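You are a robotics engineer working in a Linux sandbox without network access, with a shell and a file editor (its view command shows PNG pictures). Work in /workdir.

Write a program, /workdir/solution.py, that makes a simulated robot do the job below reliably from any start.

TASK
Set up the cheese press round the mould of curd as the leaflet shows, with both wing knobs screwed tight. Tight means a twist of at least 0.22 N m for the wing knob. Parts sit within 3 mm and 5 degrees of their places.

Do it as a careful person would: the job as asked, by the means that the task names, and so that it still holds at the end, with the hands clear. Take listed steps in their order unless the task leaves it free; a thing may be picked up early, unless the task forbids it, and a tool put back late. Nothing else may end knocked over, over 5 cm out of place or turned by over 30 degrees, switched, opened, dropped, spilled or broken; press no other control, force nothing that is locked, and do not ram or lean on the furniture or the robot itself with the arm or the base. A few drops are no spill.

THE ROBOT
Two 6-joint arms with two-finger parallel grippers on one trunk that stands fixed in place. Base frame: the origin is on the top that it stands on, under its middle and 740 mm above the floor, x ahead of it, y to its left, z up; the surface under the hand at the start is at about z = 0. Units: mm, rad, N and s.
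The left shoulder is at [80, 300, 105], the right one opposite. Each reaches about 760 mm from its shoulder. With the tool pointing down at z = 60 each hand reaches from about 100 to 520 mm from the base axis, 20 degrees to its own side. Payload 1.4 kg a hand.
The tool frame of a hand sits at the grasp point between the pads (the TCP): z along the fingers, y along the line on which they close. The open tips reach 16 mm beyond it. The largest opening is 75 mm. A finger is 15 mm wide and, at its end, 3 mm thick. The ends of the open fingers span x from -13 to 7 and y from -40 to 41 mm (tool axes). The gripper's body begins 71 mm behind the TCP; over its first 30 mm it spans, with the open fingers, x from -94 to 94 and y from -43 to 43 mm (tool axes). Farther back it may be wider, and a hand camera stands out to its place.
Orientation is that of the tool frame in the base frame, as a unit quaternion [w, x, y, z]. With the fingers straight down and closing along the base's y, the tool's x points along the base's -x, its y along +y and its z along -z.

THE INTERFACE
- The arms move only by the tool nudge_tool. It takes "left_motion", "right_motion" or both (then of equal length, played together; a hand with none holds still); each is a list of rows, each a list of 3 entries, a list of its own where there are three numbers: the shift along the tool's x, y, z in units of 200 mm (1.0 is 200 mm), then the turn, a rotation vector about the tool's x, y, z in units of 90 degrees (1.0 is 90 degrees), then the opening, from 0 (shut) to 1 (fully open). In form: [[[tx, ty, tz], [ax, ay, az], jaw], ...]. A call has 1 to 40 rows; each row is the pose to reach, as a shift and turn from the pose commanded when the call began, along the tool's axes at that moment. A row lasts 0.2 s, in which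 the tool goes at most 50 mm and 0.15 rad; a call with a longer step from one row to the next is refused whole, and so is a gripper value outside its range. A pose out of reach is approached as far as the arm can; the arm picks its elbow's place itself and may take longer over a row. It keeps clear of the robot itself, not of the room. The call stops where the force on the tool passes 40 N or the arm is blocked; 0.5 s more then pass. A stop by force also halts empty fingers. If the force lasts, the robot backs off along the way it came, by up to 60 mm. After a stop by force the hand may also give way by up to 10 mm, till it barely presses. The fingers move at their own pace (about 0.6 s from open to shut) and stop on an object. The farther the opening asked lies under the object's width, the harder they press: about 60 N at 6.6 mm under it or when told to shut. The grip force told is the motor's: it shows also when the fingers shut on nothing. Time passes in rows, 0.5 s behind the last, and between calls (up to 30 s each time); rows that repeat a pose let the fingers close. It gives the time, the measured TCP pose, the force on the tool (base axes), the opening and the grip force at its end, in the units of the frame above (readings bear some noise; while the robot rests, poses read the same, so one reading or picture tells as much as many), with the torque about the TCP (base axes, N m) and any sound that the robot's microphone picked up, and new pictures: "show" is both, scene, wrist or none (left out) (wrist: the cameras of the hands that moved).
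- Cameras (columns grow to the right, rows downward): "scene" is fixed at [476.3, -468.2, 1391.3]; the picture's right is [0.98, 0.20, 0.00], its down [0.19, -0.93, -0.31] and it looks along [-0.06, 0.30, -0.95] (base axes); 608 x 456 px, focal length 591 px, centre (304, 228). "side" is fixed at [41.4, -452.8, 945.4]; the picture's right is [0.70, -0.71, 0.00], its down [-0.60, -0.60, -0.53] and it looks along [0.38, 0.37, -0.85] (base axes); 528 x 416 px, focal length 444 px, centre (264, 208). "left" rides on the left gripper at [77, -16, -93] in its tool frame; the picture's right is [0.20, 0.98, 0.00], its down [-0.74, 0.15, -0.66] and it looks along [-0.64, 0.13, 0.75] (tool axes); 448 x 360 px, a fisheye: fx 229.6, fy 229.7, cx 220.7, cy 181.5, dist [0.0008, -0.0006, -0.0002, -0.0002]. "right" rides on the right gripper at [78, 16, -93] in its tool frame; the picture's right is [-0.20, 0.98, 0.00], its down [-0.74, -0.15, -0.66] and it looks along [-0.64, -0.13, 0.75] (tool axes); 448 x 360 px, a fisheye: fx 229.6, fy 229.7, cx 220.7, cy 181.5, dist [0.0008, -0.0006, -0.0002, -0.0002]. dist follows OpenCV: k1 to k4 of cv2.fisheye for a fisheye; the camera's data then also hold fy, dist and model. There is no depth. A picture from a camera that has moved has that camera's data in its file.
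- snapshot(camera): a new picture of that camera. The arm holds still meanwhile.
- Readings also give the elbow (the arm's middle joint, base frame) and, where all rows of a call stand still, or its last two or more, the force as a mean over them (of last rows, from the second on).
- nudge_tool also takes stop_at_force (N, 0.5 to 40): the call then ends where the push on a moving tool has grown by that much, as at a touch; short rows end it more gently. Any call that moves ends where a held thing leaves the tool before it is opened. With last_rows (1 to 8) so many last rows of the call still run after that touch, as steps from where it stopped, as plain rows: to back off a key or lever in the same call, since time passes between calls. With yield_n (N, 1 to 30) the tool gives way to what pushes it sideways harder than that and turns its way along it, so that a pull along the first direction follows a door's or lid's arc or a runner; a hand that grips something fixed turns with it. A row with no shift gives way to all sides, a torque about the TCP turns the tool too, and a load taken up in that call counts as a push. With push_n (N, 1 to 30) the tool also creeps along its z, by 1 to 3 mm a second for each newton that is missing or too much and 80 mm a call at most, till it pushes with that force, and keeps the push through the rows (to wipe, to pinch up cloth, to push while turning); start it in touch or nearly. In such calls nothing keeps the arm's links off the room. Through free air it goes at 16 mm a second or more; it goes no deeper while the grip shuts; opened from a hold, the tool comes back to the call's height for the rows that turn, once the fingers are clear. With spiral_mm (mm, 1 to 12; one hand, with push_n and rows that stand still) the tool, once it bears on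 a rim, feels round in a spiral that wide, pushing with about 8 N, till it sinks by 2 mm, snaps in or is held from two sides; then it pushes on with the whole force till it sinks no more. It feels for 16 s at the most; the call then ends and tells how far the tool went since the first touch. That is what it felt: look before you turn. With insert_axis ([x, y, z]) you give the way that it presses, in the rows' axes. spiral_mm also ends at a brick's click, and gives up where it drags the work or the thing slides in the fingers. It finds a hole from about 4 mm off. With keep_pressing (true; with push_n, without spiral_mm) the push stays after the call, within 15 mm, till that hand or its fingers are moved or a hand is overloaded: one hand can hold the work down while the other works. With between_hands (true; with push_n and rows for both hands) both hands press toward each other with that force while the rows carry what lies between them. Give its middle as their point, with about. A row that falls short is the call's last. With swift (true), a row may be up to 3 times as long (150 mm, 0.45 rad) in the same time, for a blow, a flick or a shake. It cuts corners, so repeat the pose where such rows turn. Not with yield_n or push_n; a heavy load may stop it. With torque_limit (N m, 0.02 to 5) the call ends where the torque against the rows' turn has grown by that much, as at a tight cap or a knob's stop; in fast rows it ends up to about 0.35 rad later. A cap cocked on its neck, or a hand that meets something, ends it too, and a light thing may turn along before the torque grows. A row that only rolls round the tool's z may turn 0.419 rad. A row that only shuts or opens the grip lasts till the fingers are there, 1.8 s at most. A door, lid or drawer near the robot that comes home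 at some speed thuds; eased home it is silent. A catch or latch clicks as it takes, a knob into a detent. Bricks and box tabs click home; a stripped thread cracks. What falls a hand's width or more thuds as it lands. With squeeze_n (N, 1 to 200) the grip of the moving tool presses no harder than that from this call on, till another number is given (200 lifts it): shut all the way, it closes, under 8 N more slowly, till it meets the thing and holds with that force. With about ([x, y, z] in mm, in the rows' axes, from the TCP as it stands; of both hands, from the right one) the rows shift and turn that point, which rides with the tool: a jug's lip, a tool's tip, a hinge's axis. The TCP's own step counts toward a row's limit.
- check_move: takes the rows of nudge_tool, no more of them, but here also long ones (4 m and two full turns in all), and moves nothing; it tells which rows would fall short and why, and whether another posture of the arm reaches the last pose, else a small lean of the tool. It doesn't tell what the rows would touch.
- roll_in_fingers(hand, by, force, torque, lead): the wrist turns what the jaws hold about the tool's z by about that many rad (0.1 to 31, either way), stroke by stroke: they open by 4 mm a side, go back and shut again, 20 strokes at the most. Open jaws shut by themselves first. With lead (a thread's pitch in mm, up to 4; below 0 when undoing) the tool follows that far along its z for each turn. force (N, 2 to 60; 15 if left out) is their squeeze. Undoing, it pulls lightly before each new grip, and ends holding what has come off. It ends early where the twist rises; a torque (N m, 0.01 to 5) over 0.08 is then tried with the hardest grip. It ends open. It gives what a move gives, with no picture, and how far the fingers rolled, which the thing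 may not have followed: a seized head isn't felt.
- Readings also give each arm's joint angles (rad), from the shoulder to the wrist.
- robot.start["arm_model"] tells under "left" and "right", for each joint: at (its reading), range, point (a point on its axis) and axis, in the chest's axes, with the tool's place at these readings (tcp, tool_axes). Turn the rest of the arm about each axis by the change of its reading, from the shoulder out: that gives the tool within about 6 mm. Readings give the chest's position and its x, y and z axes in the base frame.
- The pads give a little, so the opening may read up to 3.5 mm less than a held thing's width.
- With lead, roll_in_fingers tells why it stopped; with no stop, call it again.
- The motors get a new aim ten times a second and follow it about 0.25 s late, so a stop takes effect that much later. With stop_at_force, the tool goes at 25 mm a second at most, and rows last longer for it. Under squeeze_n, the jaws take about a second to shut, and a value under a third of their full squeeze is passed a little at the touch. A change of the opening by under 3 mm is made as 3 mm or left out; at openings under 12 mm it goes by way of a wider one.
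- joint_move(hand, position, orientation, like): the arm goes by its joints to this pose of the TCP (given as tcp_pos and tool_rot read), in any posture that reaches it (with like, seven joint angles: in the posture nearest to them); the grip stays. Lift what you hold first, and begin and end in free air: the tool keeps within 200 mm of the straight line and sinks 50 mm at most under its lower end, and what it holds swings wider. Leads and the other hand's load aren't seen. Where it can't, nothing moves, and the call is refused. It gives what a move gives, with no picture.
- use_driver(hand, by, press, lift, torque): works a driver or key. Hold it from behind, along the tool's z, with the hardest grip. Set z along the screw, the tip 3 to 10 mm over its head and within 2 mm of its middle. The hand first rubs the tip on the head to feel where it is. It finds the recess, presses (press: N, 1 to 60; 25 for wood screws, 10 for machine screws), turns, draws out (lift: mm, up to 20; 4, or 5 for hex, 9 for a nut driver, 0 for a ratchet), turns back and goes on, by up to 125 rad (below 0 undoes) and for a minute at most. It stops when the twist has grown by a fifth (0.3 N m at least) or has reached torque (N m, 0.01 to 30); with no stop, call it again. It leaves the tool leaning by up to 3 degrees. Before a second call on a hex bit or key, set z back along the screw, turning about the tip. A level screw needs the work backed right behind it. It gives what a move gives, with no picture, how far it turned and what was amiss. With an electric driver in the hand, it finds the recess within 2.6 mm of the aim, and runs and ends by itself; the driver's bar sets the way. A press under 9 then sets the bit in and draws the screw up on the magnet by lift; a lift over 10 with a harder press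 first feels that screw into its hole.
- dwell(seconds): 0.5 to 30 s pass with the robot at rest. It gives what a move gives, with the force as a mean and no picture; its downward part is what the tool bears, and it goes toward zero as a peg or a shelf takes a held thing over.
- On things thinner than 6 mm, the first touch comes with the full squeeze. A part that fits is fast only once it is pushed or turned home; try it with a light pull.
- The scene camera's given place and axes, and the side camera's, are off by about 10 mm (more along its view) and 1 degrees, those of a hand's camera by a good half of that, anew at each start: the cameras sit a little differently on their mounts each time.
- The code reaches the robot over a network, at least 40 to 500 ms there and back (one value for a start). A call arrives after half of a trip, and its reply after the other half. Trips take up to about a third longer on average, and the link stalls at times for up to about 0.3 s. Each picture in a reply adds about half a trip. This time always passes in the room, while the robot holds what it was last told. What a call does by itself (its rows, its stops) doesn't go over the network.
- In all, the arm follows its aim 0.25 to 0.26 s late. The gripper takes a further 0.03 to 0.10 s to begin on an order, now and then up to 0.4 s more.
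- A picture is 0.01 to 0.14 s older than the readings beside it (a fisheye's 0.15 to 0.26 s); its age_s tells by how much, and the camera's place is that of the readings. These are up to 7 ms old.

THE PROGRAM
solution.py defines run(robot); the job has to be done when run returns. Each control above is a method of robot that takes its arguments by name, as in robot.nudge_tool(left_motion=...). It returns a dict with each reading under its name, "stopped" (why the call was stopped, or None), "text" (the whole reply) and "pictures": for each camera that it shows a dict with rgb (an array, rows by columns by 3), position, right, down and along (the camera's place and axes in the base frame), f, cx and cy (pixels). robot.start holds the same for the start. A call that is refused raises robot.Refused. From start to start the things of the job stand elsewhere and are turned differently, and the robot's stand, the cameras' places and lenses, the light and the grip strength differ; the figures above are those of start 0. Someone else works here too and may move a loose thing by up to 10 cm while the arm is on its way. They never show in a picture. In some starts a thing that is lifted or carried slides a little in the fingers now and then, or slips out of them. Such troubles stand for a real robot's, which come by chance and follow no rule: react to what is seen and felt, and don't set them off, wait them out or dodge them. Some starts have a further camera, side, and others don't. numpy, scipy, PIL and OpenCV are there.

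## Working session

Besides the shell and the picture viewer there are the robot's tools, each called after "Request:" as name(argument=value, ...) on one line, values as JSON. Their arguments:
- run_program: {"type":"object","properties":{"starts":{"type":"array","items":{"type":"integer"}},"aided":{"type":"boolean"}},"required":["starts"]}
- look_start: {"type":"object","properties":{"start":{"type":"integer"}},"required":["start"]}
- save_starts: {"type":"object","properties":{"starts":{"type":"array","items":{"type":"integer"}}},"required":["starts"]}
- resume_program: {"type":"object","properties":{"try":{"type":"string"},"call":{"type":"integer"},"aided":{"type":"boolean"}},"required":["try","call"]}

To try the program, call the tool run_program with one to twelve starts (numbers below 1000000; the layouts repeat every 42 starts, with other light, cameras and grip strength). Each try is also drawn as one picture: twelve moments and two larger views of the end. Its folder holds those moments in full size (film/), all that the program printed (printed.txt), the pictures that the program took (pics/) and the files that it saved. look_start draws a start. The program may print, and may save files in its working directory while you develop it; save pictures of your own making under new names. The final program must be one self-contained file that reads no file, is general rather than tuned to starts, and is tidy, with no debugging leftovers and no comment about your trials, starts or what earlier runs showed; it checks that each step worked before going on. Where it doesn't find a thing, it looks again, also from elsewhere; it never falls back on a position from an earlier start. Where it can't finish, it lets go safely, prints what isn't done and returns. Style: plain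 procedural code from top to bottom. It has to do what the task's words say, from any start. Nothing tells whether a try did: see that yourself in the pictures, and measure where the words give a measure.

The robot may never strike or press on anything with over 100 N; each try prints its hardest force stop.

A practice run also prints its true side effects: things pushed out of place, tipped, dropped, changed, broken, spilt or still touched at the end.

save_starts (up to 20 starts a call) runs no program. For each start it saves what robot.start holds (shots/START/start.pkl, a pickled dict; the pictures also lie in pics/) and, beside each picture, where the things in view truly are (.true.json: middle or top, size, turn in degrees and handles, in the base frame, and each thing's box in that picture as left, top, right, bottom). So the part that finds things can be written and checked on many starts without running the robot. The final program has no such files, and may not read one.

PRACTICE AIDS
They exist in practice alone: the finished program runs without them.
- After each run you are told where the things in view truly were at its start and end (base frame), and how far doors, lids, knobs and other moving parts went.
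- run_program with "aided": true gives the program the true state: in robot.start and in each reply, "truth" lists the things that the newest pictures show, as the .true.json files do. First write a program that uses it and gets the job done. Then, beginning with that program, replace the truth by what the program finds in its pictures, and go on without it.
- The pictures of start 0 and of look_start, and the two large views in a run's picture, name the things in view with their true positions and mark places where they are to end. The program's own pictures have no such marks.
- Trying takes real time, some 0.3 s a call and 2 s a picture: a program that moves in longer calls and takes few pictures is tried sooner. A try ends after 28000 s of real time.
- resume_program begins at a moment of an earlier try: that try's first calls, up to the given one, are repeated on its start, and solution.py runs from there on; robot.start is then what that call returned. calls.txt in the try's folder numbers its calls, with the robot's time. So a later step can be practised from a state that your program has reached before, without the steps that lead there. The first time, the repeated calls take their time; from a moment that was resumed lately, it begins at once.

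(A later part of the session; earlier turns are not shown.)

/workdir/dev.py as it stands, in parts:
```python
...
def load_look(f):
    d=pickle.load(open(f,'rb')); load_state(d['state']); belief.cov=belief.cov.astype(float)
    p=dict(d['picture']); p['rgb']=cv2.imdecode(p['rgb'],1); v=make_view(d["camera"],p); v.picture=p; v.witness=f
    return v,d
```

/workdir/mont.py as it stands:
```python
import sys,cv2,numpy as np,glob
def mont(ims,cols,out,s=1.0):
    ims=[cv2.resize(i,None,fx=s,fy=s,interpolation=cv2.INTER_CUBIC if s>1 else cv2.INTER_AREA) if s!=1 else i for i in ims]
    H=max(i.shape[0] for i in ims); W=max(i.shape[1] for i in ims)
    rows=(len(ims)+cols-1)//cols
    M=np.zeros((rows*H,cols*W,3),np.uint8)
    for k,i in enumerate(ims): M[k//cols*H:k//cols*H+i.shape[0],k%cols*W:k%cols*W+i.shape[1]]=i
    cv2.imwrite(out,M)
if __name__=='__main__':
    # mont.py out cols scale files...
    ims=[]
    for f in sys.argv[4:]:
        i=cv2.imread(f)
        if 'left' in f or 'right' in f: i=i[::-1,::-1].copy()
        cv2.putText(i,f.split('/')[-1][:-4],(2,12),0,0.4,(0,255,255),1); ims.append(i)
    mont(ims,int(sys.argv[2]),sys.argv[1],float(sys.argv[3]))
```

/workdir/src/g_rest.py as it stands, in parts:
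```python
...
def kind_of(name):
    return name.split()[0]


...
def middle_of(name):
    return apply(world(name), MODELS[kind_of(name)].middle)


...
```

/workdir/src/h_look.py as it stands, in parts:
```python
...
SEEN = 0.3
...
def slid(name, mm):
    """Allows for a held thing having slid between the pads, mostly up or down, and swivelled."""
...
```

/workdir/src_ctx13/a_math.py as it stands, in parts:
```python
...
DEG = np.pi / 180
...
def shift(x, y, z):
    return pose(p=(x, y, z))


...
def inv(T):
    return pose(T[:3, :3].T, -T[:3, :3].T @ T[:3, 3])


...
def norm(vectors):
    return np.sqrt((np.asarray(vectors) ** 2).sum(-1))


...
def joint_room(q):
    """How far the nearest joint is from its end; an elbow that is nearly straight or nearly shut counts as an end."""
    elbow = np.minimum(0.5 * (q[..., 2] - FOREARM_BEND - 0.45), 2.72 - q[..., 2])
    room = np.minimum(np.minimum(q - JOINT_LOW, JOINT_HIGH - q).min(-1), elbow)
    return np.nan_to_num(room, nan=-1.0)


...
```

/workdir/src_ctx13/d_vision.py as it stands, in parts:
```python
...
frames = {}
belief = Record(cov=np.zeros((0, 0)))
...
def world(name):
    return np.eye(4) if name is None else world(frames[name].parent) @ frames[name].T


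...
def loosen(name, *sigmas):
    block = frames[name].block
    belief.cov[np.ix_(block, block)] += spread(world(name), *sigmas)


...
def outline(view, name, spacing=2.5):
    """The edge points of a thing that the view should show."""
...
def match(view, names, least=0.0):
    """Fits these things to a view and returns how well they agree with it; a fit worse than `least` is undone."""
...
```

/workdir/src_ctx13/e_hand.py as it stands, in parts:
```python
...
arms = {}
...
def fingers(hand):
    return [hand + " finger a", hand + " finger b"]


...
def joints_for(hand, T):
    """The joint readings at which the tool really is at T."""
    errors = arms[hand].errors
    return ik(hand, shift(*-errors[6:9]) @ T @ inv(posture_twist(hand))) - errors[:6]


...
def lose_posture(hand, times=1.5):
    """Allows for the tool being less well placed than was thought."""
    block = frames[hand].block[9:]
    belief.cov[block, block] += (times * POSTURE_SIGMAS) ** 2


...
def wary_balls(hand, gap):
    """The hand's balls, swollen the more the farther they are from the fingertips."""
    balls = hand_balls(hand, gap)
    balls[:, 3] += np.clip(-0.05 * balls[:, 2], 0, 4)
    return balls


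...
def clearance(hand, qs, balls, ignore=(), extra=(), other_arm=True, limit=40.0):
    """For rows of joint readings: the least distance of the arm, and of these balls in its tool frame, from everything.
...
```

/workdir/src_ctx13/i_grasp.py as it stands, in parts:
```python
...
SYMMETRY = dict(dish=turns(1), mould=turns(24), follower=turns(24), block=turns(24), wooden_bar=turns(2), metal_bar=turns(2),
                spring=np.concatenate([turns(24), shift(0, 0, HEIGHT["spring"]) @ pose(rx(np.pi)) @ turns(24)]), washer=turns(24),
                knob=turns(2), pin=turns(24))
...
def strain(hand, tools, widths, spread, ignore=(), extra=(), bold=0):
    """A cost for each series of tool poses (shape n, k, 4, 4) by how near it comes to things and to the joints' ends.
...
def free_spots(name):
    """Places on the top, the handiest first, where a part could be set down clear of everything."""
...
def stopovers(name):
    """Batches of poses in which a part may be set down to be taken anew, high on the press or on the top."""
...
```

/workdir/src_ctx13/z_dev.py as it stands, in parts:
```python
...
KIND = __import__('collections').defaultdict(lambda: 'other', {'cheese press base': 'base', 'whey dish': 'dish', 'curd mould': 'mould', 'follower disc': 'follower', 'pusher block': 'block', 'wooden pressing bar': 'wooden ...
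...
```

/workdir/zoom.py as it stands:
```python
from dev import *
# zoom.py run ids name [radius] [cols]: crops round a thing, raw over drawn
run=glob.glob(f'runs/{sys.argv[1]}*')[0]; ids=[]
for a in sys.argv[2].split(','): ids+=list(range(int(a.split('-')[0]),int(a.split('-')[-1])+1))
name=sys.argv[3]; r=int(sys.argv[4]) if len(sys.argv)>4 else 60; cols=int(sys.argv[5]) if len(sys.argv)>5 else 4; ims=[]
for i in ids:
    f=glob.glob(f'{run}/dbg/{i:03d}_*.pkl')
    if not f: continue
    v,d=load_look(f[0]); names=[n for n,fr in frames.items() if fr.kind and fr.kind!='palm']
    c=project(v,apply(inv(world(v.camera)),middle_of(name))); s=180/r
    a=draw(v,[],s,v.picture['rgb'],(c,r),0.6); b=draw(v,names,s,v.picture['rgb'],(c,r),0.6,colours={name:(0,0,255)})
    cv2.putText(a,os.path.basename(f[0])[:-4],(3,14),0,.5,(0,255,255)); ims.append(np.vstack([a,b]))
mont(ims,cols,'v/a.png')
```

View /workdir/v/a.png

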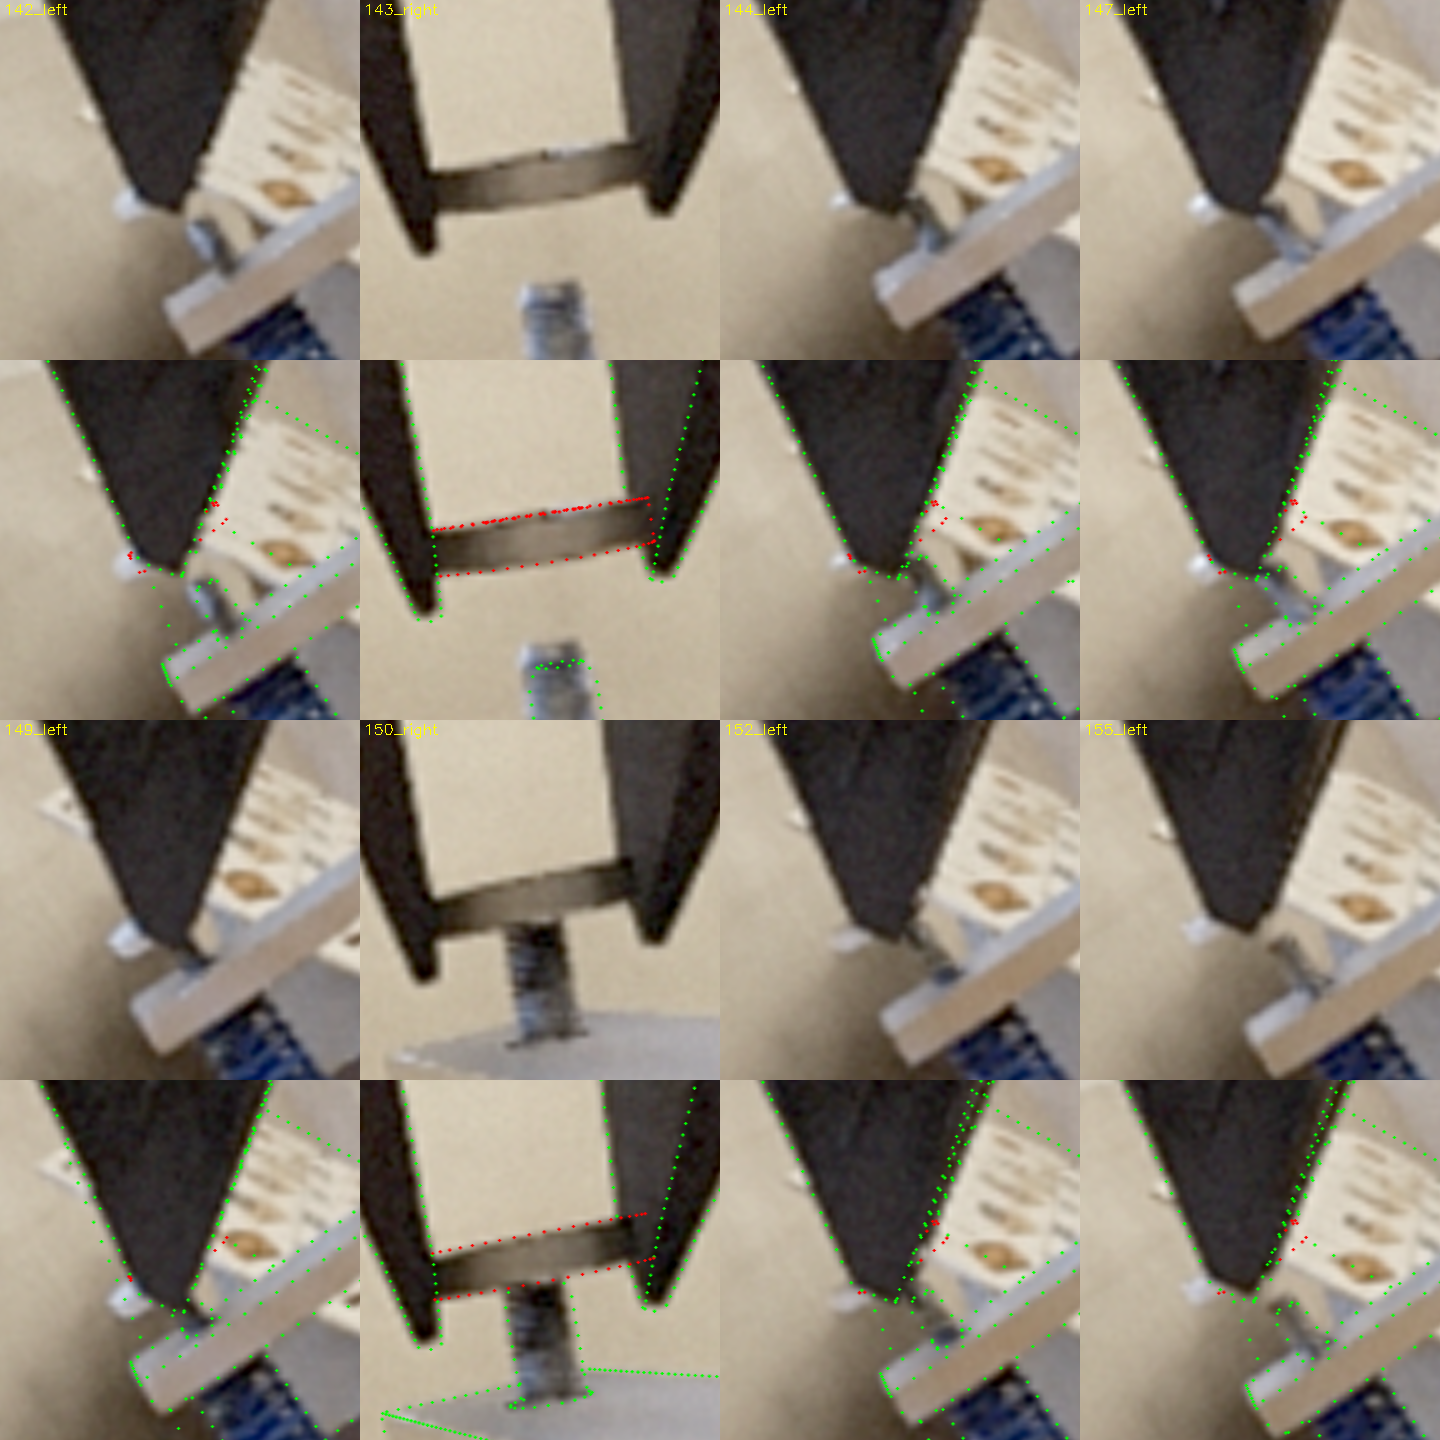

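View /workdir/v/b.png

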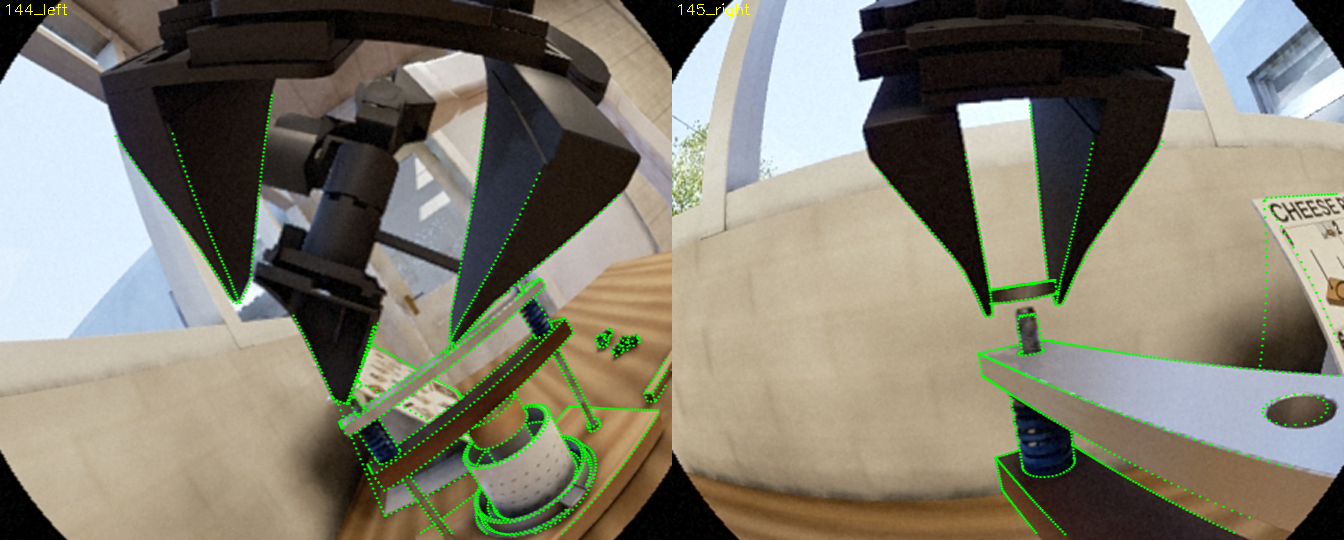

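```bash
cd /workdir && cat > t65.py <<'E'
from dev import *
run=sys.argv[1]; name=sys.argv[3]; a,b=map(int,sys.argv[2].split('-'))
for i in range(a,b+1):
    f=glob.glob(f'runs/{run}/dbg/{i:03d}_*.pkl')[0]; v,d=load_look(f); fr=frames[name]
    ts=[t for t in d['truth'] if KIND[t['name']]==kind_of(name)]; ts.sort(key=lambda t:norm(np.array(t['centre'])-middle_of(name)))
    b_=[t for t in d['truth'] if KIND[t['name']]=='base']
    cov=belief.cov[np.ix_(fr.block[:3],fr.block[:3])]; R=fr.T[:3,:3]
    print(os.path.basename(f),fr.parent,'in hand',fr.T[:3,3].round(1),'axis',fr.T[:3,2].round(2),'sd',np.sqrt(np.diag(R@cov@R.T)).round(1),'mine',middle_of(name).round(1),'true',ts[0]['centre'] if ts else None, ts[0]['tilt'] if ts else None,'base',world('base')[:3,3].round(1),b_[0]['centre'] if b_ else None,'cam',frames['right camera'].T[:3,3].round(1))
E
./py t65.py 053_start117 138-153 'washer 1'; ./py zoom.py 053_start117 138-141 'washer 1' 45 4
```

```text
138_right.pkl None in hand [428.   28.   20.5] axis [-0. -0.  1.] sd [1.8 1.  0.9] mine [428.2  28.   22.9] true [422.0, 35.0, 23.0] 0 base [ 479.6 -242.7   -1.9] [481.0, -234.0, 112.0] cam [ 74.5  18.6 -91. ]
139_right.pkl None in hand [428.   28.6  19.8] axis [-0.  0.  1.] sd [1.  0.7 0.2] mine [428.1  28.6  22.2] true [422.0, 35.0, 23.0] 0 base [ 479.7 -242.8   -1.9] [481.0, -234.0, 112.0] cam [ 74.5  18.6 -91. ]
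140_right.pkl right in hand [ 1.4  0.5 12.6] axis [-0.79 -0.   -0.62] sd [0.6 0.5 0.7] mine [428.7  28.7  48.6] true [422.0, 34.0, 49.0] 1 base [ 479.6 -242.8   -1.9] [481.0, -234.0, 112.0] cam [ 74.5  18.6 -91. ]
141_right.pkl right in hand [ 1.5  0.6 12.3] axis [-0.79 -0.01 -0.61] sd [0.7 0.6 0.9] mine [ 567.  -212.   246.9] true [569.0, -201.0, 248.0] 2 base [ 479.6 -242.9   -1.9] [481.0, -234.0, 112.0] cam [ 74.5  18.6 -91. ]
142_left.pkl right in hand [ 2.   0.6 11.8] axis [-0.79 -0.01 -0.61] sd [0.5 0.6 0.6] mine [ 568.8 -211.9  234.3] true [573.0, -201.0, 236.0] 2 base [ 479.5 -242.9   -1.9] [481.0, -234.0, 112.0] cam [ 74.4  18.7 -91. ]
143_right.pkl right in hand [ 2.1  0.4 11.5] axis [-0.79 -0.01 -0.61] sd [0.5 0.4 0.6] mine [ 569.  -212.5  234.9] true [573.0, -201.0, 236.0] 2 base [ 479.4 -242.9   -1.9] [481.0, -234.0, 112.0] cam [ 74.4  18.7 -90.9]
144_left.pkl right in hand [ 2.6  0.5 10.9] axis [-0.79 -0.01 -0.61] sd [0.3 0.4 0.4] mine [ 569.8 -211.9  227.9] true [576.0, -201.0, 230.0] 1 base [ 479.5 -242.9   -1.9] [481.0, -234.0, 112.0] cam [ 74.4  18.7 -90.9]
145_right.pkl right in hand [ 2.7  0.6 10.8] axis [-0.79 -0.01 -0.61] sd [0.3 0.3 0.4] mine [ 569.9 -212.4  229.1] true [576.0, -201.0, 230.0] 1 base [ 479.3 -243.    -1.9] [481.0, -234.0, 112.0] cam [ 74.4  18.7 -90.9]
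146_right.pkl right in hand [ 2.6  0.3 10.6] axis [-0.8   0.   -0.61] sd [0.6 0.5 0.6] mine [ 568.1 -216.2  231.9] true [573.0, -205.0, 232.0] 2 base [ 479.2 -242.6   -1.9] [481.0, -234.0, 112.0] cam [ 74.4  18.7 -90.9]
147_left.pkl right in hand [ 2.8  0.4 10.4] axis [-0.8  0.  -0.6] sd [0.4 0.5 0.4] mine [ 569.2 -213.2  230.1] true [575.0, -202.0, 231.0] 1 base [ 480.  -242.4   -1.9] [481.0, -234.0, 112.0] cam [ 74.4  18.7 -90.8]
148_right.pkl right in hand [ 2.9  0.3 10.4] axis [-0.8  0.  -0.6] sd [0.4 0.4 0.4] mine [ 569.2 -213.3  230.7] true [575.0, -202.0, 231.0] 1 base [ 479.9 -242.6   -1.9] [481.0, -234.0, 112.0] cam [ 74.4  18.7 -90.8]
149_left.pkl right in hand [0.6 0.3 8.4] axis [-0.81  0.   -0.59] sd [0.7 0.6 0.7] mine [ 565.1 -213.6  225. ] true [571.0, -201.0, 223.0] 2 base [ 479.8 -242.5   -1.9] [481.0, -234.0, 112.0] cam [ 74.4  18.7 -90.8]
150_right.pkl right in hand [ 2.3 -0.1 10. ] axis [-0.8   0.03 -0.6 ] sd [0.4 0.6 0.4] mine [ 565.1 -212.8  222.9] true [571.0, -201.0, 223.0] 2 base [ 479.8 -242.6   -1.9] [481.0, -234.0, 112.0] cam [ 74.4  18.7 -90.8]
151_right.pkl right in hand [ 2.4 -0.2 10.1] axis [-0.81  0.04 -0.59] sd [0.6 0.7 0.6] mine [ 569.1 -213.9  234.9] true [574.0, -202.0, 235.0] 2 base [ 479.8 -242.8   -1.9] [481.0, -234.0, 112.0] cam [ 74.4  18.7 -90.8]
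152_left.pkl right in hand [ 2.5 -0.3  9.9] axis [-0.8   0.04 -0.59] sd [0.5 0.7 0.4] mine [ 569.6 -212.8  231.5] true [576.0, -201.0, 232.0] 1 base [ 479.9 -242.6   -2. ] [481.0, -234.0, 112.0] cam [ 74.4  18.7 -90.8]
153_right.pkl right in hand [ 2.6 -0.3  9.9] axis [-0.81  0.04 -0.59] sd [0.4 0.7 0.4] mine [ 569.6 -212.9  231.8] true [576.0, -201.0, 232.0] 1 base [ 479.8 -242.7   -2. ] [481.0, -234.0, 112.0] cam [ 74.3  18.7 -90.8]
```

View /workdir/v/a.png

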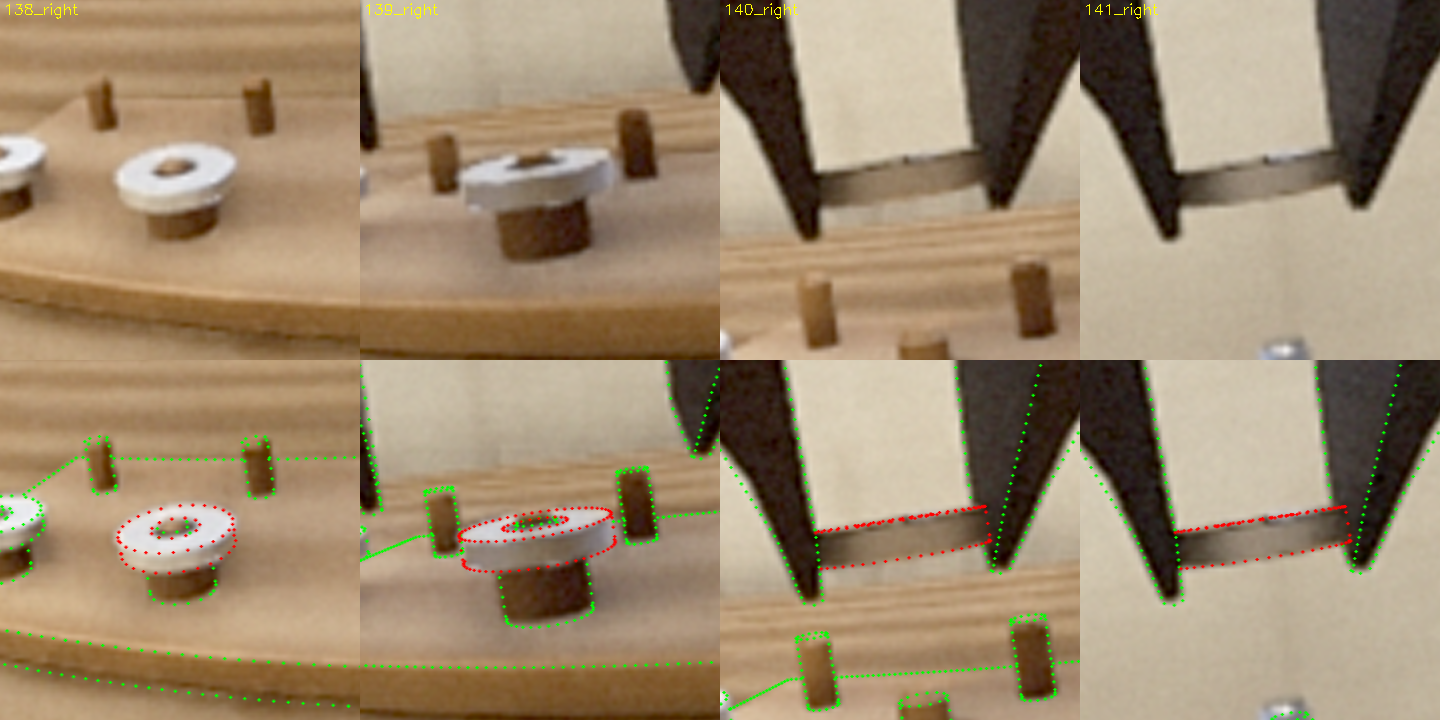

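```bash
cd /workdir && cat > t66.py <<'E'
from dev import *
v,d=load_look(glob.glob('runs/053_start117/dbg/161_*.pkl')[0])
name='washer 1'; hand='right'
print(free_spots(name), arms[hand].width, len(arms[hand].mishaps))
for drop,batch in itertools.product((0,8,22),stopovers(name)):
    places = np.concatenate([where @ SYMMETRY[kind_of(name)] for where in batch])
    at = shift(0, 0, drop) @ places @ inv(frames[name].T)
    tools=np.stack([at, at @ shift(0, 0, -22), shift(0, 0, 30) @ at], 1)
    costs = strain(hand, tools, np.full(len(at), arms[hand].width), 0, [name], bold=1)
    qs=joints_for(hand,tools); room=joint_room(qs).min(1); k=room.argmax()
    print(drop,places[0][:2,3],costs.min().round(1),room.max().round(2),(qs[k,0]/DEG).round(),clearance(hand,qs[k],wary_balls(hand,45),[name],(),False,12))
E
./py t66.py; sed -n 70,196p src/e_hand.py
```

```text
[array([245.,   0.]), array([295.,  75.]), array([195., -75.]), array([195.,  75.]), array([245., 150.]), array([320., -50.]), array([295., 225.])] 26.5 1
0 [245.   0.] inf 0.62 [ 41.  17. 120.  32.  38. -77.] [-24.43 -11.52  -0.65]
0 [295.  75.] inf 0.61 [ 47.  24. 113.  10.  45. -48.] [-24.43 -11.52   5.57]
0 [195. -75.] inf 0.32 [ 35.   3. 138.  37.  37. -88.] [-24.43 -17.03  -4.83]
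0 [195.  75.] inf 0.6 [ 57.  18. 121.  12.  43. -54.] [-24.43 -11.52   5.57]
0 [245. 150.] inf 0.63 [ 62.  24. 117. -12.  65. -19.] [-24.43 -11.52   5.57]
0 [320. -50.] inf 0.62 [ 27.  19. 119.  31.  38. -76.] [-24.43 -23.75  -5.92]
0 [295. 225.] inf 0.48 [ 69.  37.  97. -10.  94.   4.] [-24.43 -11.52   5.57]
8 [245.   0.] inf 0.62 [ 41.  16. 119.  33.  38. -77.] [-16.43  -3.52  -0.08]
8 [295.  75.] inf 0.61 [ 47.  23. 112.  11.  45. -48.] [-16.43  -3.52  12.  ]
8 [195. -75.] inf 0.33 [ 35.   2. 137.  40.  37. -88.] [-21.94  -9.03  -0.44]
8 [195.  75.] inf 0.61 [ 57.  17. 121.  14.  43. -54.] [-16.43  -3.52  12.  ]
8 [245. 150.] inf 0.64 [ 62.  23. 116. -10.  65. -19.] [-16.43  -3.52  12.  ]
8 [320. -50.] inf 0.62 [ 27.  18. 118.  33.  38. -76.] [-16.43 -23.74  -5.91]
8 [295. 225.] inf 0.47 [69. 37. 96. -8. 94.  4.] [-16.43  -3.52  12.  ]
22 [245.   0.] inf 0.62 [ 41.  15. 118.  37.  38. -77.] [-2.43  4.08 12.  ]
22 [295.  75.] inf 0.63 [ 72.  17. 119.   2. 131.  39.] [-2.43 10.48 12.  ]
22 [195. -75.] inf 0.36 [ 35.  -0. 135.  43.  37. -88.] [-7.94  4.97 12.  ]
22 [195.  75.] inf 0.64 [ 57.  15. 119.  17.  43. -54.] [-2.43 10.48 12.  ]
22 [245. 150.] inf 0.63 [ 62.  21. 115.  -7.  65. -19.] [-2.43 10.48 12.  ]
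22 [320. -50.] inf 0.62 [ 27.  16. 116.  36.  38. -76.] [ -5.94 -18.    -0.94]
22 [295. 225.] inf 0.46 [69. 35. 95. -6. 94.  4.] [-2.43 10.48 12.  ]
    locate_hand(hand)


# ---------------------------------------------------------------- the arms as balls, and how far they are from things

def finger_balls():
    balls = []
    for z in (14.6, 11, 7, 2, -4, -11, -19, -28, -38, -50):
        front, back, inner, outer = (np.interp(-z, -FINGER[:, 0], FINGER[:, k]) for k in range(1, 5))
        r = (outer - inner) / 2
        balls += [(x, inner + r, z, r) for x in np.linspace(front - r, back + r, int((front - back - 2 * r) / max(3.5, 1.2 * r)) + 2)]
    return np.array(balls)


FINGER_BALLS = finger_balls()
BODY_BALLS = np.array([(x, y, -73, 15) for x in np.linspace(-85, -7, 6) for y in np.linspace(-34, 34, 5)]
                      + [(-44, 0, z, 34) for z in (-108, -135)] + [(-78, y, -95, 22) for y in (-10, 10)])
CAMERA_BALLS = np.array([(84, -18, -104, 22)] + [(-10 + 80 * t, -16 * t, -120 + 12 * t, 10) for t in np.linspace(0, 1, 8)])
LINK_BALLS = np.array([  # the link, the share of the way along it, the offset to its outer side, the radius
    (0, 0.1, 0, 45), (0, 0.4, 0, 42), (0, 0.7, 0, 42), (1, 0, 0, 50), (1, 0.08, 48, 46), (1, 0.26, 43, 43), (1, 0.43, 33, 42), (1, 0.6, 23, 42),
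    (1, 0.78, 13, 44), (2, 0, 0, 48), (2, 0.4, 40, 42), (2, 1, 64, 40), (2, 0.5, 0, 44), (2, 1, 0, 42)])
FIXTURES = model(tube(56, 0, 90), tube(44, 80, 1200, x=-25), box((770, 1200), (-2000, 2000), (0, 2000)),
                 *[piece for y in (-300, 300) for piece in (box((20, 100), (y - 118, y + 118), (0, 48)), tube(74, 0, 135, x=60, y=y))]).solids


def hand_balls(hand, gap):
    """Rows of centre and radius in the tool frame."""
    opened = FINGER_BALLS + [0, gap / 2, 0, 0]
    return np.vstack([opened, opened * [1, -1, 1, 1], BODY_BALLS, CAMERA_BALLS * [1, SIDE[hand], 1, 1]])


def wary_balls(hand, gap):
    """The hand's balls, swollen the more the farther they are from the fingertips."""
    balls = hand_balls(hand, gap)
    balls[:, 3] += np.clip(-0.05 * balls[:, 2], 0, 4)
    return balls


def link_balls(hand, q):
    """Centres and radii of the balls that cover an arm's links."""
    errors, k = arms[hand].errors, LINK_BALLS[:, 0].astype(int)
    joints = np.stack(arm_points(hand, q + errors[:6])[:4], -2)
    along = np.diff(joints, axis=-2)
    outer = unit(np.cross(along, np.cross(along[..., :1, :], along[..., 1:2, :])))
    return (joints[..., k, :] + LINK_BALLS[:, 1:2] * along[..., k, :] + LINK_BALLS[:, 2:3] * outer[..., k, :] + errors[6:9]), LINK_BALLS[:, 3]


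def thing_balls(kind, T):
    edges = MODELS[kind].edges
    edges = edges[::max(3, len(edges) // 120)]
    return np.column_stack([apply(T, edges[:, :3]), np.abs(edges[:, 6]) * (np.abs(edges[:, 6]) < 5)])


def carried_balls(hand, gap=None):
    held = arms[hand].held
    balls = hand_balls(hand, arms[hand].gap if gap is None else gap)
    return balls if held is None else np.vstack([balls, thing_balls(frames[held].kind, frames[held].T)])


def hidden_by_links(eye, ray, length, hands):
    covered = np.zeros(len(ray), bool)
    for hand in set(hands) & set(arms):
        centres, radii = link_balls(hand, arms[hand].q)
        centres, radii = np.vstack([centres, apply(world(hand), CAMERA_BALLS[:, :3] * [1, SIDE[hand], 1])]) - eye, np.r_[radii, CAMERA_BALLS[:, 3] - 2]
        if norm(centres[len(LINK_BALLS)]) < 40:
            centres, radii = centres[:-14], radii[:-14]
        along = np.clip(ray @ centres.T, 0, length[:, None])
        covered |= (norm(centres - ray[:, None] * along[..., None]) < radii).any(1)
    return covered


def things():
    """The names of the things that are known and are not in a hand."""
    return [name for name, frame in frames.items() if frame.kind and not set(chain(name)) & set(SIDE)]


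def least_distances(points, radii, obstacles, limit):
    """For each row of balls the least distance, up to a limit, from obstacles given as solids and their pose."""
    least = np.full(len(points), float(limit))
    rows, radii = np.repeat(np.arange(len(points)), len(radii)), np.tile(radii, len(points))
    points = points.reshape(-1, 3).astype(np.float32)
    x, y, z = points.T.copy()
    z -= radii
    for solids, where in obstacles:
        corners = apply(where, np.vstack([solid.corners for solid in solids]))
        low, high = corners.min(0) - limit, corners.max(0) + limit
        near = np.flatnonzero(z < high[2])
        near = near[(x[near] + radii[near] > low[0]) & (x[near] - radii[near] < high[0])]
        near = near[(y[near] + radii[near] > low[1]) & (y[near] - radii[near] < high[1])]
        if len(near):
            local = apply(inv(where), points[near])
            np.minimum.at(least, rows[near], np.min([solid_distance(solid, local) for solid in solids], 0) - radii[near])
    return least


def carry(T, balls):
    return balls[:, :3] @ np.swapaxes(T[..., :3, :3], -1, -2) + T[..., None, :3, 3]


def clearance(hand, qs, balls, ignore=(), extra=(), other_arm=True, limit=40.0):
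    """For rows of joint readings: the least distance of the arm, and of these balls in its tool frame, from everything.
    The robot keeps clear of its own body by its readings, so that is judged both by them and by the true pose."""
    T = true_pose(hand, qs)
    links, link_radii = link_balls(hand, qs)
    points, radii = np.concatenate([carry(T, balls), links[:, 3:]], 1), np.r_[balls[:, 3], link_radii[3:]]
    fixtures = [([solid], np.eye(4)) for solid in FIXTURES]
    loose = [(frames[name].kind, world(name)) for name in things() if name not in ignore] + list(extra)
    least = least_distances(points, radii, fixtures + [(MODELS[kind].solids, where) for kind, where in loose], limit)
    least = np.minimum(least, (points[..., 2] - radii).min(1))
    near = T[:, 0, 3] < 290
    least[near] = np.minimum(least[near], least_distances(carry(fk(hand, qs[near]), balls), balls[:, 3] - 3, fixtures, limit))
    mine, my_radii = coarse_balls(hand, T, links, link_radii)
    least = np.minimum(least, (norm(mine[:, len(link_radii) - 1:, None] - links[:, None, :3]) - my_radii[len(link_radii) - 1:, None] - 45).min((1, 2)) + 15)
    if other_arm:
        other = OTHER[hand]
        theirs, their_radii = coarse_balls(other, world(other), *link_balls(other, arms[other].q))
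        least = np.minimum(least, (norm(mine[:, :, None] - theirs) - my_radii[:, None] - their_radii).min((1, 2)) - 10)
    return least


def coarse_balls(hand, T, links, link_radii):
    balls = np.array([(-44, 0, -120, 45), (-44, 0, -65, 78), (-8, 0, -12, 48), (84, -18 * SIDE[hand], -104, 25), (35, -8 * SIDE[hand], -112, 25)], float)
    if arms[hand].held:
        shape, where = MODELS[frames[arms[hand].held].kind], frames[arms[hand].held].T
        spread_along = [(x, 28) for x in range(-95, 96, 38)] if shape.radius > 100 else [(0, shape.radius)]
        balls = np.vstack([balls, [(*apply(where, shape.middle + [x, 0, 0]), radius) for x, radius in spread_along]])
    return np.concatenate([links, carry(T, balls)], -2), np.r_[link_radii, balls[:, 3]]
```

```bash
cd /workdir && cat > t67.py <<'E'
from dev import *
run='053_start117'; name='washer 1'
for i in (142,144,147,152,155):
    v,d=load_look(glob.glob(f'runs/{run}/dbg/{i:03d}_*.pkl')[0])
    t=[t for t in d['truth'] if KIND[t['name']]=='washer']; t=min(t,key=lambda t:norm(np.array(t['centre'])-middle_of(name)))
    frames[name].T[:3,3]=(1.4,.5,12.6)
    lose_posture('right',1)
    a=middle_of(name)+[.5,11.1,0]-t['centre']
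    n=len(outline(v,name).points)
    s=match(v,fingers('right'),SEEN)
    b=middle_of(name)+[.5,11.1,0]-t['centre']
    slid(name,2); loosen(name,2,0,0,0); s2=match(v,[name],0)
    print(i,n,a.round(1),round(s,2),b.round(1),round(s2,2),(middle_of(name)+[.5,11.1,0]-t['centre']).round(1),norm(world('left camera')[:3,3]-middle_of(name)).round())
E
./py t67.py; grep -h -A3 "lined up 2" runs/05[13]_*/log.txt | grep -c belief; grep -h "doesn't go in" runs/05[013]_*/log.txt | cut -d] -f2 | sort | uniq -c
```

```text
142 23 [-2.7  0.2 -1.7] 0.82 [-2.4  0.8 -2.6] 0.54 [ 0.7  1.7 -1.1] 289.0
144 21 [-3.7  0.3 -2.2] 0.85 [-3.3  0.9 -3. ] 0.6 [-5.6  0.1  1.9] 290.0
147 22 [-2.7  0.2 -1.1] 0.81 [-2.7  0.7 -2.2] 0.55 [-0.4  1.6 -1. ] 288.0
152 25 [-3.1  0.3 -1.2] 0.68 [-3.7  0.8 -2.9] 0.56 [-5.7 -0.5  1. ] 286.0
155 24 [-2.8  1.6 -0.8] 0.69 [-3.2  2.  -1.5] 0.45 [-0.2  2.8  0.6] 284.0
263
      1  SETBACK the washer 1 doesn't go in 
      1  SETBACK the washer 2 doesn't go in 
      1  SETBACK the wooden_bar doesn't go in 
```

```bash
cd /workdir && cat src/k_knobs.py
```

```text
# ---------------------------------------------------------------- turning a knob
# The hand can't point down a rod, so it grips the knob at a slant, by the wing tips and by the hub in turn, and swings round it.

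PITCH = 1.25
KNOB_OPENING = 66
KNOB_SEAT = 213.0
TIGHT = 0.5


def see_wings(hand, name):
    """Looks which way a knob's wings stand."""
    loosen(name, 0, 0, 0, 6 * DEG)
    if look(hand, name, guesses=world(name) @ turns(36)[:18])[name] < SEEN:
        raise Setback(f"the {name} isn't seen on its rod")


def arc_pose(name, arc, yaw):
    return pose(rz(yaw), world(name)[:3, 3]) @ arc.grip


def knob_arcs(place, ignore, extra=(), coarse=1):
    """The ranges of heading through which a hand can swing round a knob at that place, for each slant of the hand."""
    arcs, step = [], 4 * DEG
    slants = list(itertools.product(range(45, 91, 5), (0, -10, 10)))[::coarse]
    grips = np.array([grasp((0, 0, 17), 9, tilt, 0, roll=roll).T for tilt, roll in slants])
    for hand in SIDE:
        yaws = heading(place - arm_foot(hand)) + step * np.arange(-17, 18)
        qs = joints_for(hand, np.array([pose(rz(yaw), place) for yaw in yaws]) @ grips[:, None])
        good = (joint_room(qs) > 0.08) & (np.abs(qs[..., 4] - np.pi / 2) < 1.36)
        if good.any():
            good[good] = clearance(hand, qs[good], wary_balls(hand, KNOB_OPENING), ignore, extra, False, 5) > 2.5
        for grip, (tilt, roll), row in zip(grips, slants, good):
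            ends = np.flatnonzero(np.diff(np.r_[0, row, 0])).reshape(-1, 2)
            arcs += [Record(hand=hand, grip=grip, low=yaws[i], high=yaws[j - 1], cost=(0.8 * abs(roll) + 0.1 * abs(tilt - 58)) * DEG)
                     for i, j in ends if j - i > 5]
    return arcs


def best_stroke(wings, arcs, last=None, careful=False):
    """The longest stroke for wings at this heading: its length, its arc and the heading at which it begins. The tips hold
    when they stand somewhat askew to the hand, and fingers that shut on the hub turn the wings in line. A careful stroke
    is shorter and begins in line with the wings."""
    best, stroke = -np.inf, (0.0, None, None)
    for arc, (offset, least, most, gain) in itertools.product(arcs, ((0, -8, 42, 0.5), (90, -22, 22, -0.8))):
        middle = (arc.low + arc.high) / 2 + 15 * DEG
        ideal = middle + wrap(wings + offset * DEG - middle, np.pi)
        yaw = np.clip(ideal, arc.low + 12 * DEG, arc.high)
        change = 0 if last is None or last is arc else 22 * DEG if arc.hand == last.hand else 50 * DEG
        length = min(yaw - arc.low, (60 if careful else 100) * DEG)
        score = length - arc.cost - change + min(gain * (ideal - yaw), ideal - yaw) - careful * (3 if offset else 0.7) * abs(ideal - yaw)
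        if least * DEG <= ideal - yaw <= most * DEG and score > best:
            best, stroke = score, (length, arc, yaw)
    return stroke


def swing(hand, place, start, angle, step, end=None, force=(0, 0, 0), **options):
    """Swings the tool from the pose `start` round the upright through a place, and returns how far it has turned."""
    end = start if end is None else about(place, -angle) @ end
    qs = joints_for(hand, np.array([about(place, t * angle) @ blend(start, end, t) for t in eased(max(abs(angle), 2.5 * step), step)]))
    if joint_room(qs).min() < -0.02:
        raise Setback(f"the {hand} arm can't reach that far")
    drive(hand, qs, np.array([give(hand, q, force, apply(inv(start), place)) for q in qs]), learn=False, **options)
    return turned_from(start, hand)


def turned_from(start, hand):
    return rotvec(world(hand)[:3, :3] @ start[:3, :3].T)[2]


def knob_turned(name, angle):
    """Notes that a knob has been turned by that angle, and has moved along its thread."""
    frames[name].T = frames[name].T @ pose(rz(angle), (0, 0, PITCH * angle / (2 * np.pi)))
    loosen(name, 0.05, 0.12, 0, 5 * DEG)
    shaken("base", 0.8)


def room_to_swing(hand, name, place, angle):
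    """How much of this swing round a place the hand can make from where it is."""
    angles = np.linspace(0, angle, 11)[1:]
    qs = joints_for(hand, np.array([about(place, a) @ world(hand) for a in angles]))
    good = joint_room(qs) > 0.02
    good[good] = clearance(hand, qs[good], wary_balls(hand, arms[hand].gap + 10), [name]) > 2
    return angle * good.cumprod().mean()


def withstands_pull(hand, point):
    arm, start = arms[hand], world(hand)
    qs = straight(hand, start, shift(0, 0, 6) @ start, 2)
    drive(hand, [arm.q], learn=False)
    drive(hand, qs, np.linspace(0, 1, len(qs))[:, None] * give(hand, arm.q, 2.5 * UP, point), learn=False)
    note("rose", round((world(hand) - start)[2, 3], 1), link.reply[hand + "_contact_force"])  #D
    return (world(hand) - start)[2, 3] < 10


def catch_thread(hand, name, tool, holes, seat):
    """Sets the held knob on its rod, wobbles it, as the thread takes only when it stands true, and turns it with a light
    push. Tells whether it then withstands a light pull."""
    for radii, wobble in (((1.8,), 2.2 * DEG), ((2.5, 4.5), 4 * DEG)):
        feel_in(hand, name, tool, holes, seat, radii)
        place = apply(world(hand), holes[0])
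        upright = shift(*-apply(tool(0), holes[0])) @ tool(0)
        path = np.array([pose(rot([lean.real, lean.imag, 0]), place - UP) @ upright for lean in circling(wobble)])
        drive(hand, joints_for(hand, path), give(hand, arms[hand].q, -2 * UP, holes[0]), learn=False)
        swing(hand, place, world(hand), min(room_to_swing(hand, name, place, -40 * DEG), -8 * DEG), 4 * DEG, force=-2 * UP)
        if withstands_pull(hand, holes[0]):
            return True
    return False


def start_thread(hand, name, seat):
    lower_into(hand, name, seat, catch_thread)
    let_go(hand, 62, "base")
    take_as_seated(name, seat, 0.5)
    shaken("base", 1.5)
    see_wings(hand, name)
    note("placed", name, (inv(world("base")) @ world(name))[:3, 3])  #D


def swing_to(name, arc, yaw):
    """Swings the open fingers round the knob to a heading on an arc."""
    now, end = world(arc.hand), arc_pose(name, arc, yaw)
    swing(arc.hand, world(name)[:3, 3], now, rotvec(end[:3, :3] @ now[:3, :3].T)[2], 8 * DEG, end)


def beside_knob(name, arc):
    return stand_off(arc.hand, arc_pose(name, arc, (arc.low + arc.high) / 2), [(28, 14), (22, 8), (10, 22), (28, 0), (0, 24), (12, 4)])


def leave_knob(name, arc):
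    swing_to(name, arc, (arc.low + arc.high) / 2)
    glide(arc.hand, beside_knob(name, arc), 14)


def reach_knob(name, arc, yaw, last):
    """Brings the open fingers round the knob, at this heading."""
    if last is not arc:
        if last:
            leave_knob(name, last)
        park(OTHER[arc.hand])
        travel(arc.hand, beside_knob(name, arc), KNOB_OPENING)
        see_wings(arc.hand, name)
        glide(arc.hand, arc_pose(name, arc, (arc.low + arc.high) / 2), 8)
    swing_to(name, arc, yaw)


def grip_knob(name, arc, yaw):
    """Shuts the fingers on the knob, and tells whether they have it by its tips or by its hub."""
    hand, arm = arc.hand, arms[arc.hand]
    settle(hand, arc_pose(name, arc, yaw), 1.2, tries=2)
    set_jaws(hand, 0)
    note("grip", hand, round(arm.gap, 1), "len", round((yaw - arc.low) / DEG), "tilt", round(np.degrees(np.arccos(-arc.grip[2, 2]))), "roll", round(arc.grip[2, 1] / DEG), "askew", round(wrap(heading(world(name)[:3, 0]) - yaw, np.pi / 2) / DEG), "gap", round(world(name)[2, 3] - world(name.replace("knob", "washer"))[2, 3] - HEIGHT["washer"], 1), knob_truth())  #D
    if arm.gap < 24:
        knob_turned(name, wrap(yaw - heading(world(name)[:3, 0]), np.pi))
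    return 42 < arm.gap < 52 or 3 < arm.gap < 24


def twist_on(hand, place):
    """The torque with which what the hand grips withstands a clockwise turn round the upright through a place."""
    lever = (world(hand)[:3, 3] - place) / 1000
    return link.reply[hand + "_torque"][2] + np.cross(lever, link.reply[hand + "_contact_force"])[2]


def homeward(name):
    """A light force toward where a knob's rod stood at first, which keeps the base from creeping off stroke by stroke."""
    off = (apply(link.base_home, frames[name].T[:3, 3]) - world(name)[:3, 3]) * [1, 1, 0]
    return unit(off) * np.clip(0.5 * (norm(off) - 3), 0, 4)


def stroke(name, arc, angle, careful):
    """Swings the gripped knob clockwise: a small step first, or small steps all the way, feeling the twist after each.
    Returns the angle turned and the twist, which counts as half of tight where the twist has stopped a long swing."""
    hand, start, place, twist = arc.hand, world(arc.hand), world(name)[:3, 3], 0.0
    try:
        for turn in np.arange(3 * DEG, angle if careful else 4 * DEG, 3 * DEG):
            drive(hand, [joints_for(hand, about(place, -turn) @ start)] * 2, learn=False)
            twist = twist_on(hand, place)
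            if twist > 0.25: note("   step", round(turn / DEG), round(-turned_from(start, hand) / DEG, 1), round(twist, 2))  #D
            if twist > TIGHT:
                break
        if not careful and twist < TIGHT:
            now = turned_from(start, hand)
            swing(hand, place, about(place, now) @ start, -angle - now, 6 * DEG, force=homeward(name), torque_limit=0.3)
            twist = twist_on(hand, place)
    except Setback as why:
        note("stop", why)  #D
        twist = 0.6 * TIGHT * ("torque" in str(why))
        arc.cost += 3 * DEG
    turned = -turned_from(start, hand)
    note("turned", round(turned / DEG), round(twist, 2), "home", homeward(name)[:2].round(1), link.reply[hand + "_torque"], link.reply[hand + "_contact_force"])  #D
    knob_turned(name, -turned)
    return turned, twist


def ease_off(hand):
    """Takes the strain off the arm and opens its fingers."""
    try:
        drive(hand, [arms[hand].q] * 3, jaws=[0] + [KNOB_OPENING / 75] * 2, learn=False)
    except Setback:
        set_jaws(hand, KNOB_OPENING)


def washer_gap(name):
    return world(name)[2, 3] - world(name.replace("knob", "washer"))[2, 3] - HEIGHT["washer"]


def screw_down(name, till_tight):
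    """Turns a knob down its rod till it touches its washer, or on till it is tight."""
    if link.base_home is None:
        link.base_home = world("base")
    arcs, last, total, twist = knob_arcs(world(name)[:3, 3], [name]), None, 0.0, 0.0
    for _ in range(160):
        if twist > TIGHT or (not till_tight and (washer_gap(name) < 0.6 or total > 6.2 * 2 * np.pi)):
            break
        wings, careful = heading(world(name)[:3, 0]), washer_gap(name) < 0.6 or twist > 0.55 * TIGHT
        length, arc, yaw = best_stroke(wings, arcs, last, careful)
        if arc is None:
            raise Setback(f"no hand gets at the wings of the {name}")
        reach_knob(name, arc, yaw, last)
        last = arc
        see_wings(arc.hand, name)
        if abs(wrap(heading(world(name)[:3, 0]) - wings, np.pi)) > 14 * DEG:
            continue
        if grip_knob(name, arc, yaw):
            turned, twist = stroke(name, arc, length, careful)
            total += turned
        ease_off(arc.hand)
    note("total", round(total / DEG))  #D
    if last:
        leave_knob(name, last)
    if twist < TIGHT if till_tight else washer_gap(name) > 2:
        raise Setback(f"the {name} doesn't come tight")


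# ---------------------------------------------------------------- drawing the base within reach
# Where a knob would stand too far off to be turned, the base is drawn nearer and turned a little, by its rods.

ROD_GRASPS = np.array([grasp((0, 0, z), 9, tilt, 8).T for z in (75, 95, 115) for tilt in (68, 74, 82, 90)])


def shortest_stroke(base):
    """The shortest stroke that a knob would get, whichever way its wings stood, with the base at that pose."""
    lengths = []
    for x in (-ROD_X, ROD_X):
        press = [("base", base), ("metal_bar", base @ shift(0, 0, 198)), ("wooden_bar", base @ shift(0, 0, 141))]
        press += [("knob", base @ shift(-x, 0, KNOB_SEAT + 3) @ turn) for turn in turns(4)[:2]]
        arcs = knob_arcs(apply(base, np.array([x, 0, KNOB_SEAT + 3])), set(things()) - {"leaflet"}, press, 2)
        lengths += [best_stroke(wings, arcs)[0] for wings in np.arange(0, 90, 5) * DEG]
    return min(lengths)


def dragged(base, rod, place):
    """The pose of the base after one rod has been dragged to a place and the other has trailed after it."""
    along = unit(place - rod_feet(base)[1 - rod]) * (2 * rod - 1)
    return pose(rz(heading(along)), place - along * ROD_X * (2 * rod - 1))


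def room_round(bases):
    """The least distance of the base's plate, at these poses, from the things on the top."""
    rim = MODELS["base"].edges[::4, :3]
    rim = np.vstack([apply(base, rim[rim[:, 2] < 32]) for base in bases])
    return min(solid_distance(solid, apply(inv(world(name)), rim)).min() for name in set(things()) - {"base"} for solid in MODELS[frames[name].kind].solids)


def handier_base():
    """A pose near to the base's own from which both knobs can be turned, or None if it stands well as it is."""
    base = world("base")
    best, goal, near = shortest_stroke(base) / DEG + 6, None, norm(rod_feet(base)).argmin()
    if best > 28:
        return None
    for way, bearing, turn in [(0, 0, -18), (0, 0, 22), *itertools.product((24, 37), range(110, 251, 28), (-18, -9, 0, 11, 22))]:
        T = shift(*rz(bearing * DEG)[:, 0] * way) @ base @ pose(rz(turn * DEG))
        between = dragged(base, near, rod_feet(T)[near])
        room = room_round([blend(base, between, 0.5), between, T]) - min(0, room_round([base]) - 12)
        bonus = 0.4 * min(room - 25, 0) + 0.1 * (way - 37) * (bearing > 0) - 0.05 * abs(turn)
        if room > 6 and 40 + bonus > best:
            best, goal = max((best, goal), (min(shortest_stroke(T) / DEG, 40) + bonus, T), key=lambda item: item[0])
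    return goal


def drag_rod(rod, place):
    """Grips a rod low down and drags it to a place."""
    foot, end = rod_feet(world("base"))[rod], dragged(world("base"), rod, place)
    tools = (shift(*foot) @ turns(36)[:, None] @ ROD_GRASPS).reshape(-1, 1, 4, 4) @ [shift(0, 0, -back) for back in (0, 25, 55)]
    widths = np.full(len(tools), 14.0)
    costs = np.array([strain(hand, tools, widths, 0) + strain(hand, shift(*place - foot) @ tools, widths, 0, ["base"], [("base", end)])
                      + tools[:, 0, 2, 3] / 40 for hand in SIDE])
    if not np.isfinite(costs.min()):
        raise Setback("no hand gets at the rod")
    side, choice = divmod(costs.argmin(), len(tools))
    hand, grip = list(SIDE)[side], inv(world("base")) @ tools[choice, 0]
    note("drag", hand, round(costs.min(), 1), place - foot, "z", round(grip[2, 3]), "tilt", round(np.degrees(np.arccos(-grip[2, 2]))))  #D
    park(OTHER[hand])
    travel(hand, world("base") @ grip @ shift(0, 0, -55), 45)
    for back in (22, 0):
        sight(hand, "base")
        glide(hand, world("base") @ grip @ shift(0, 0, -back), 10, jaws=32 / 75)
    settle(hand, world("base") @ grip, 1.5, tries=2)
    set_jaws(hand, 0)
    start, foot = world(hand), rod_feet(world("base"))[rod]
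    goal, way = shift(*place - foot) @ start, unit(place - foot)
    note("  gap", arms[hand].gap)  #D
    for pull in (3.0, 4.5, 6.0, 7.5, 9.0) if 3 < arms[hand].gap < 10 else ():
        qs = straight(hand, world(hand), goal, 5)
        drive(hand, qs, np.array([give(hand, q, min(pull, 1.5 * k + pull - 1.5) * way, np.zeros(3)) for k, q in enumerate(qs)]), learn=False)
        note("  pull", pull, (world(hand) - goal)[:3, 3], link.reply[hand + "_contact_force"])  #D
        if (goal - world(hand))[:3, 3] @ way < 3:
            break
    foot = (apply(world(hand) @ inv(start), foot + UP * grip[2, 3])) * [1, 1, 0]
    rest_at("base", dragged(world("base"), rod, foot), 4)
    let_go(hand, 45)
    look(hand, "base", guesses=np.array([about(foot, a) for a in np.array([0, -4, 4, -8, 8, -12, 12, -17, 17]) * DEG]) @ world("base"))
    sight(hand, "base")
    dev_truth("base")  #D


def draw_base_near(goal):
    note("goal", goal[:3, 3], round(heading(goal[:3, 0]) / DEG)); dev_truth("base")  #D
    near = norm(rod_feet(goal)).argmin()
    for rod in (near, 1 - near, near):
        if norm(rod_feet(goal) - rod_feet(world("base")))[rod] > 7:
            drag_rod(rod, rod_feet(goal)[rod])
```

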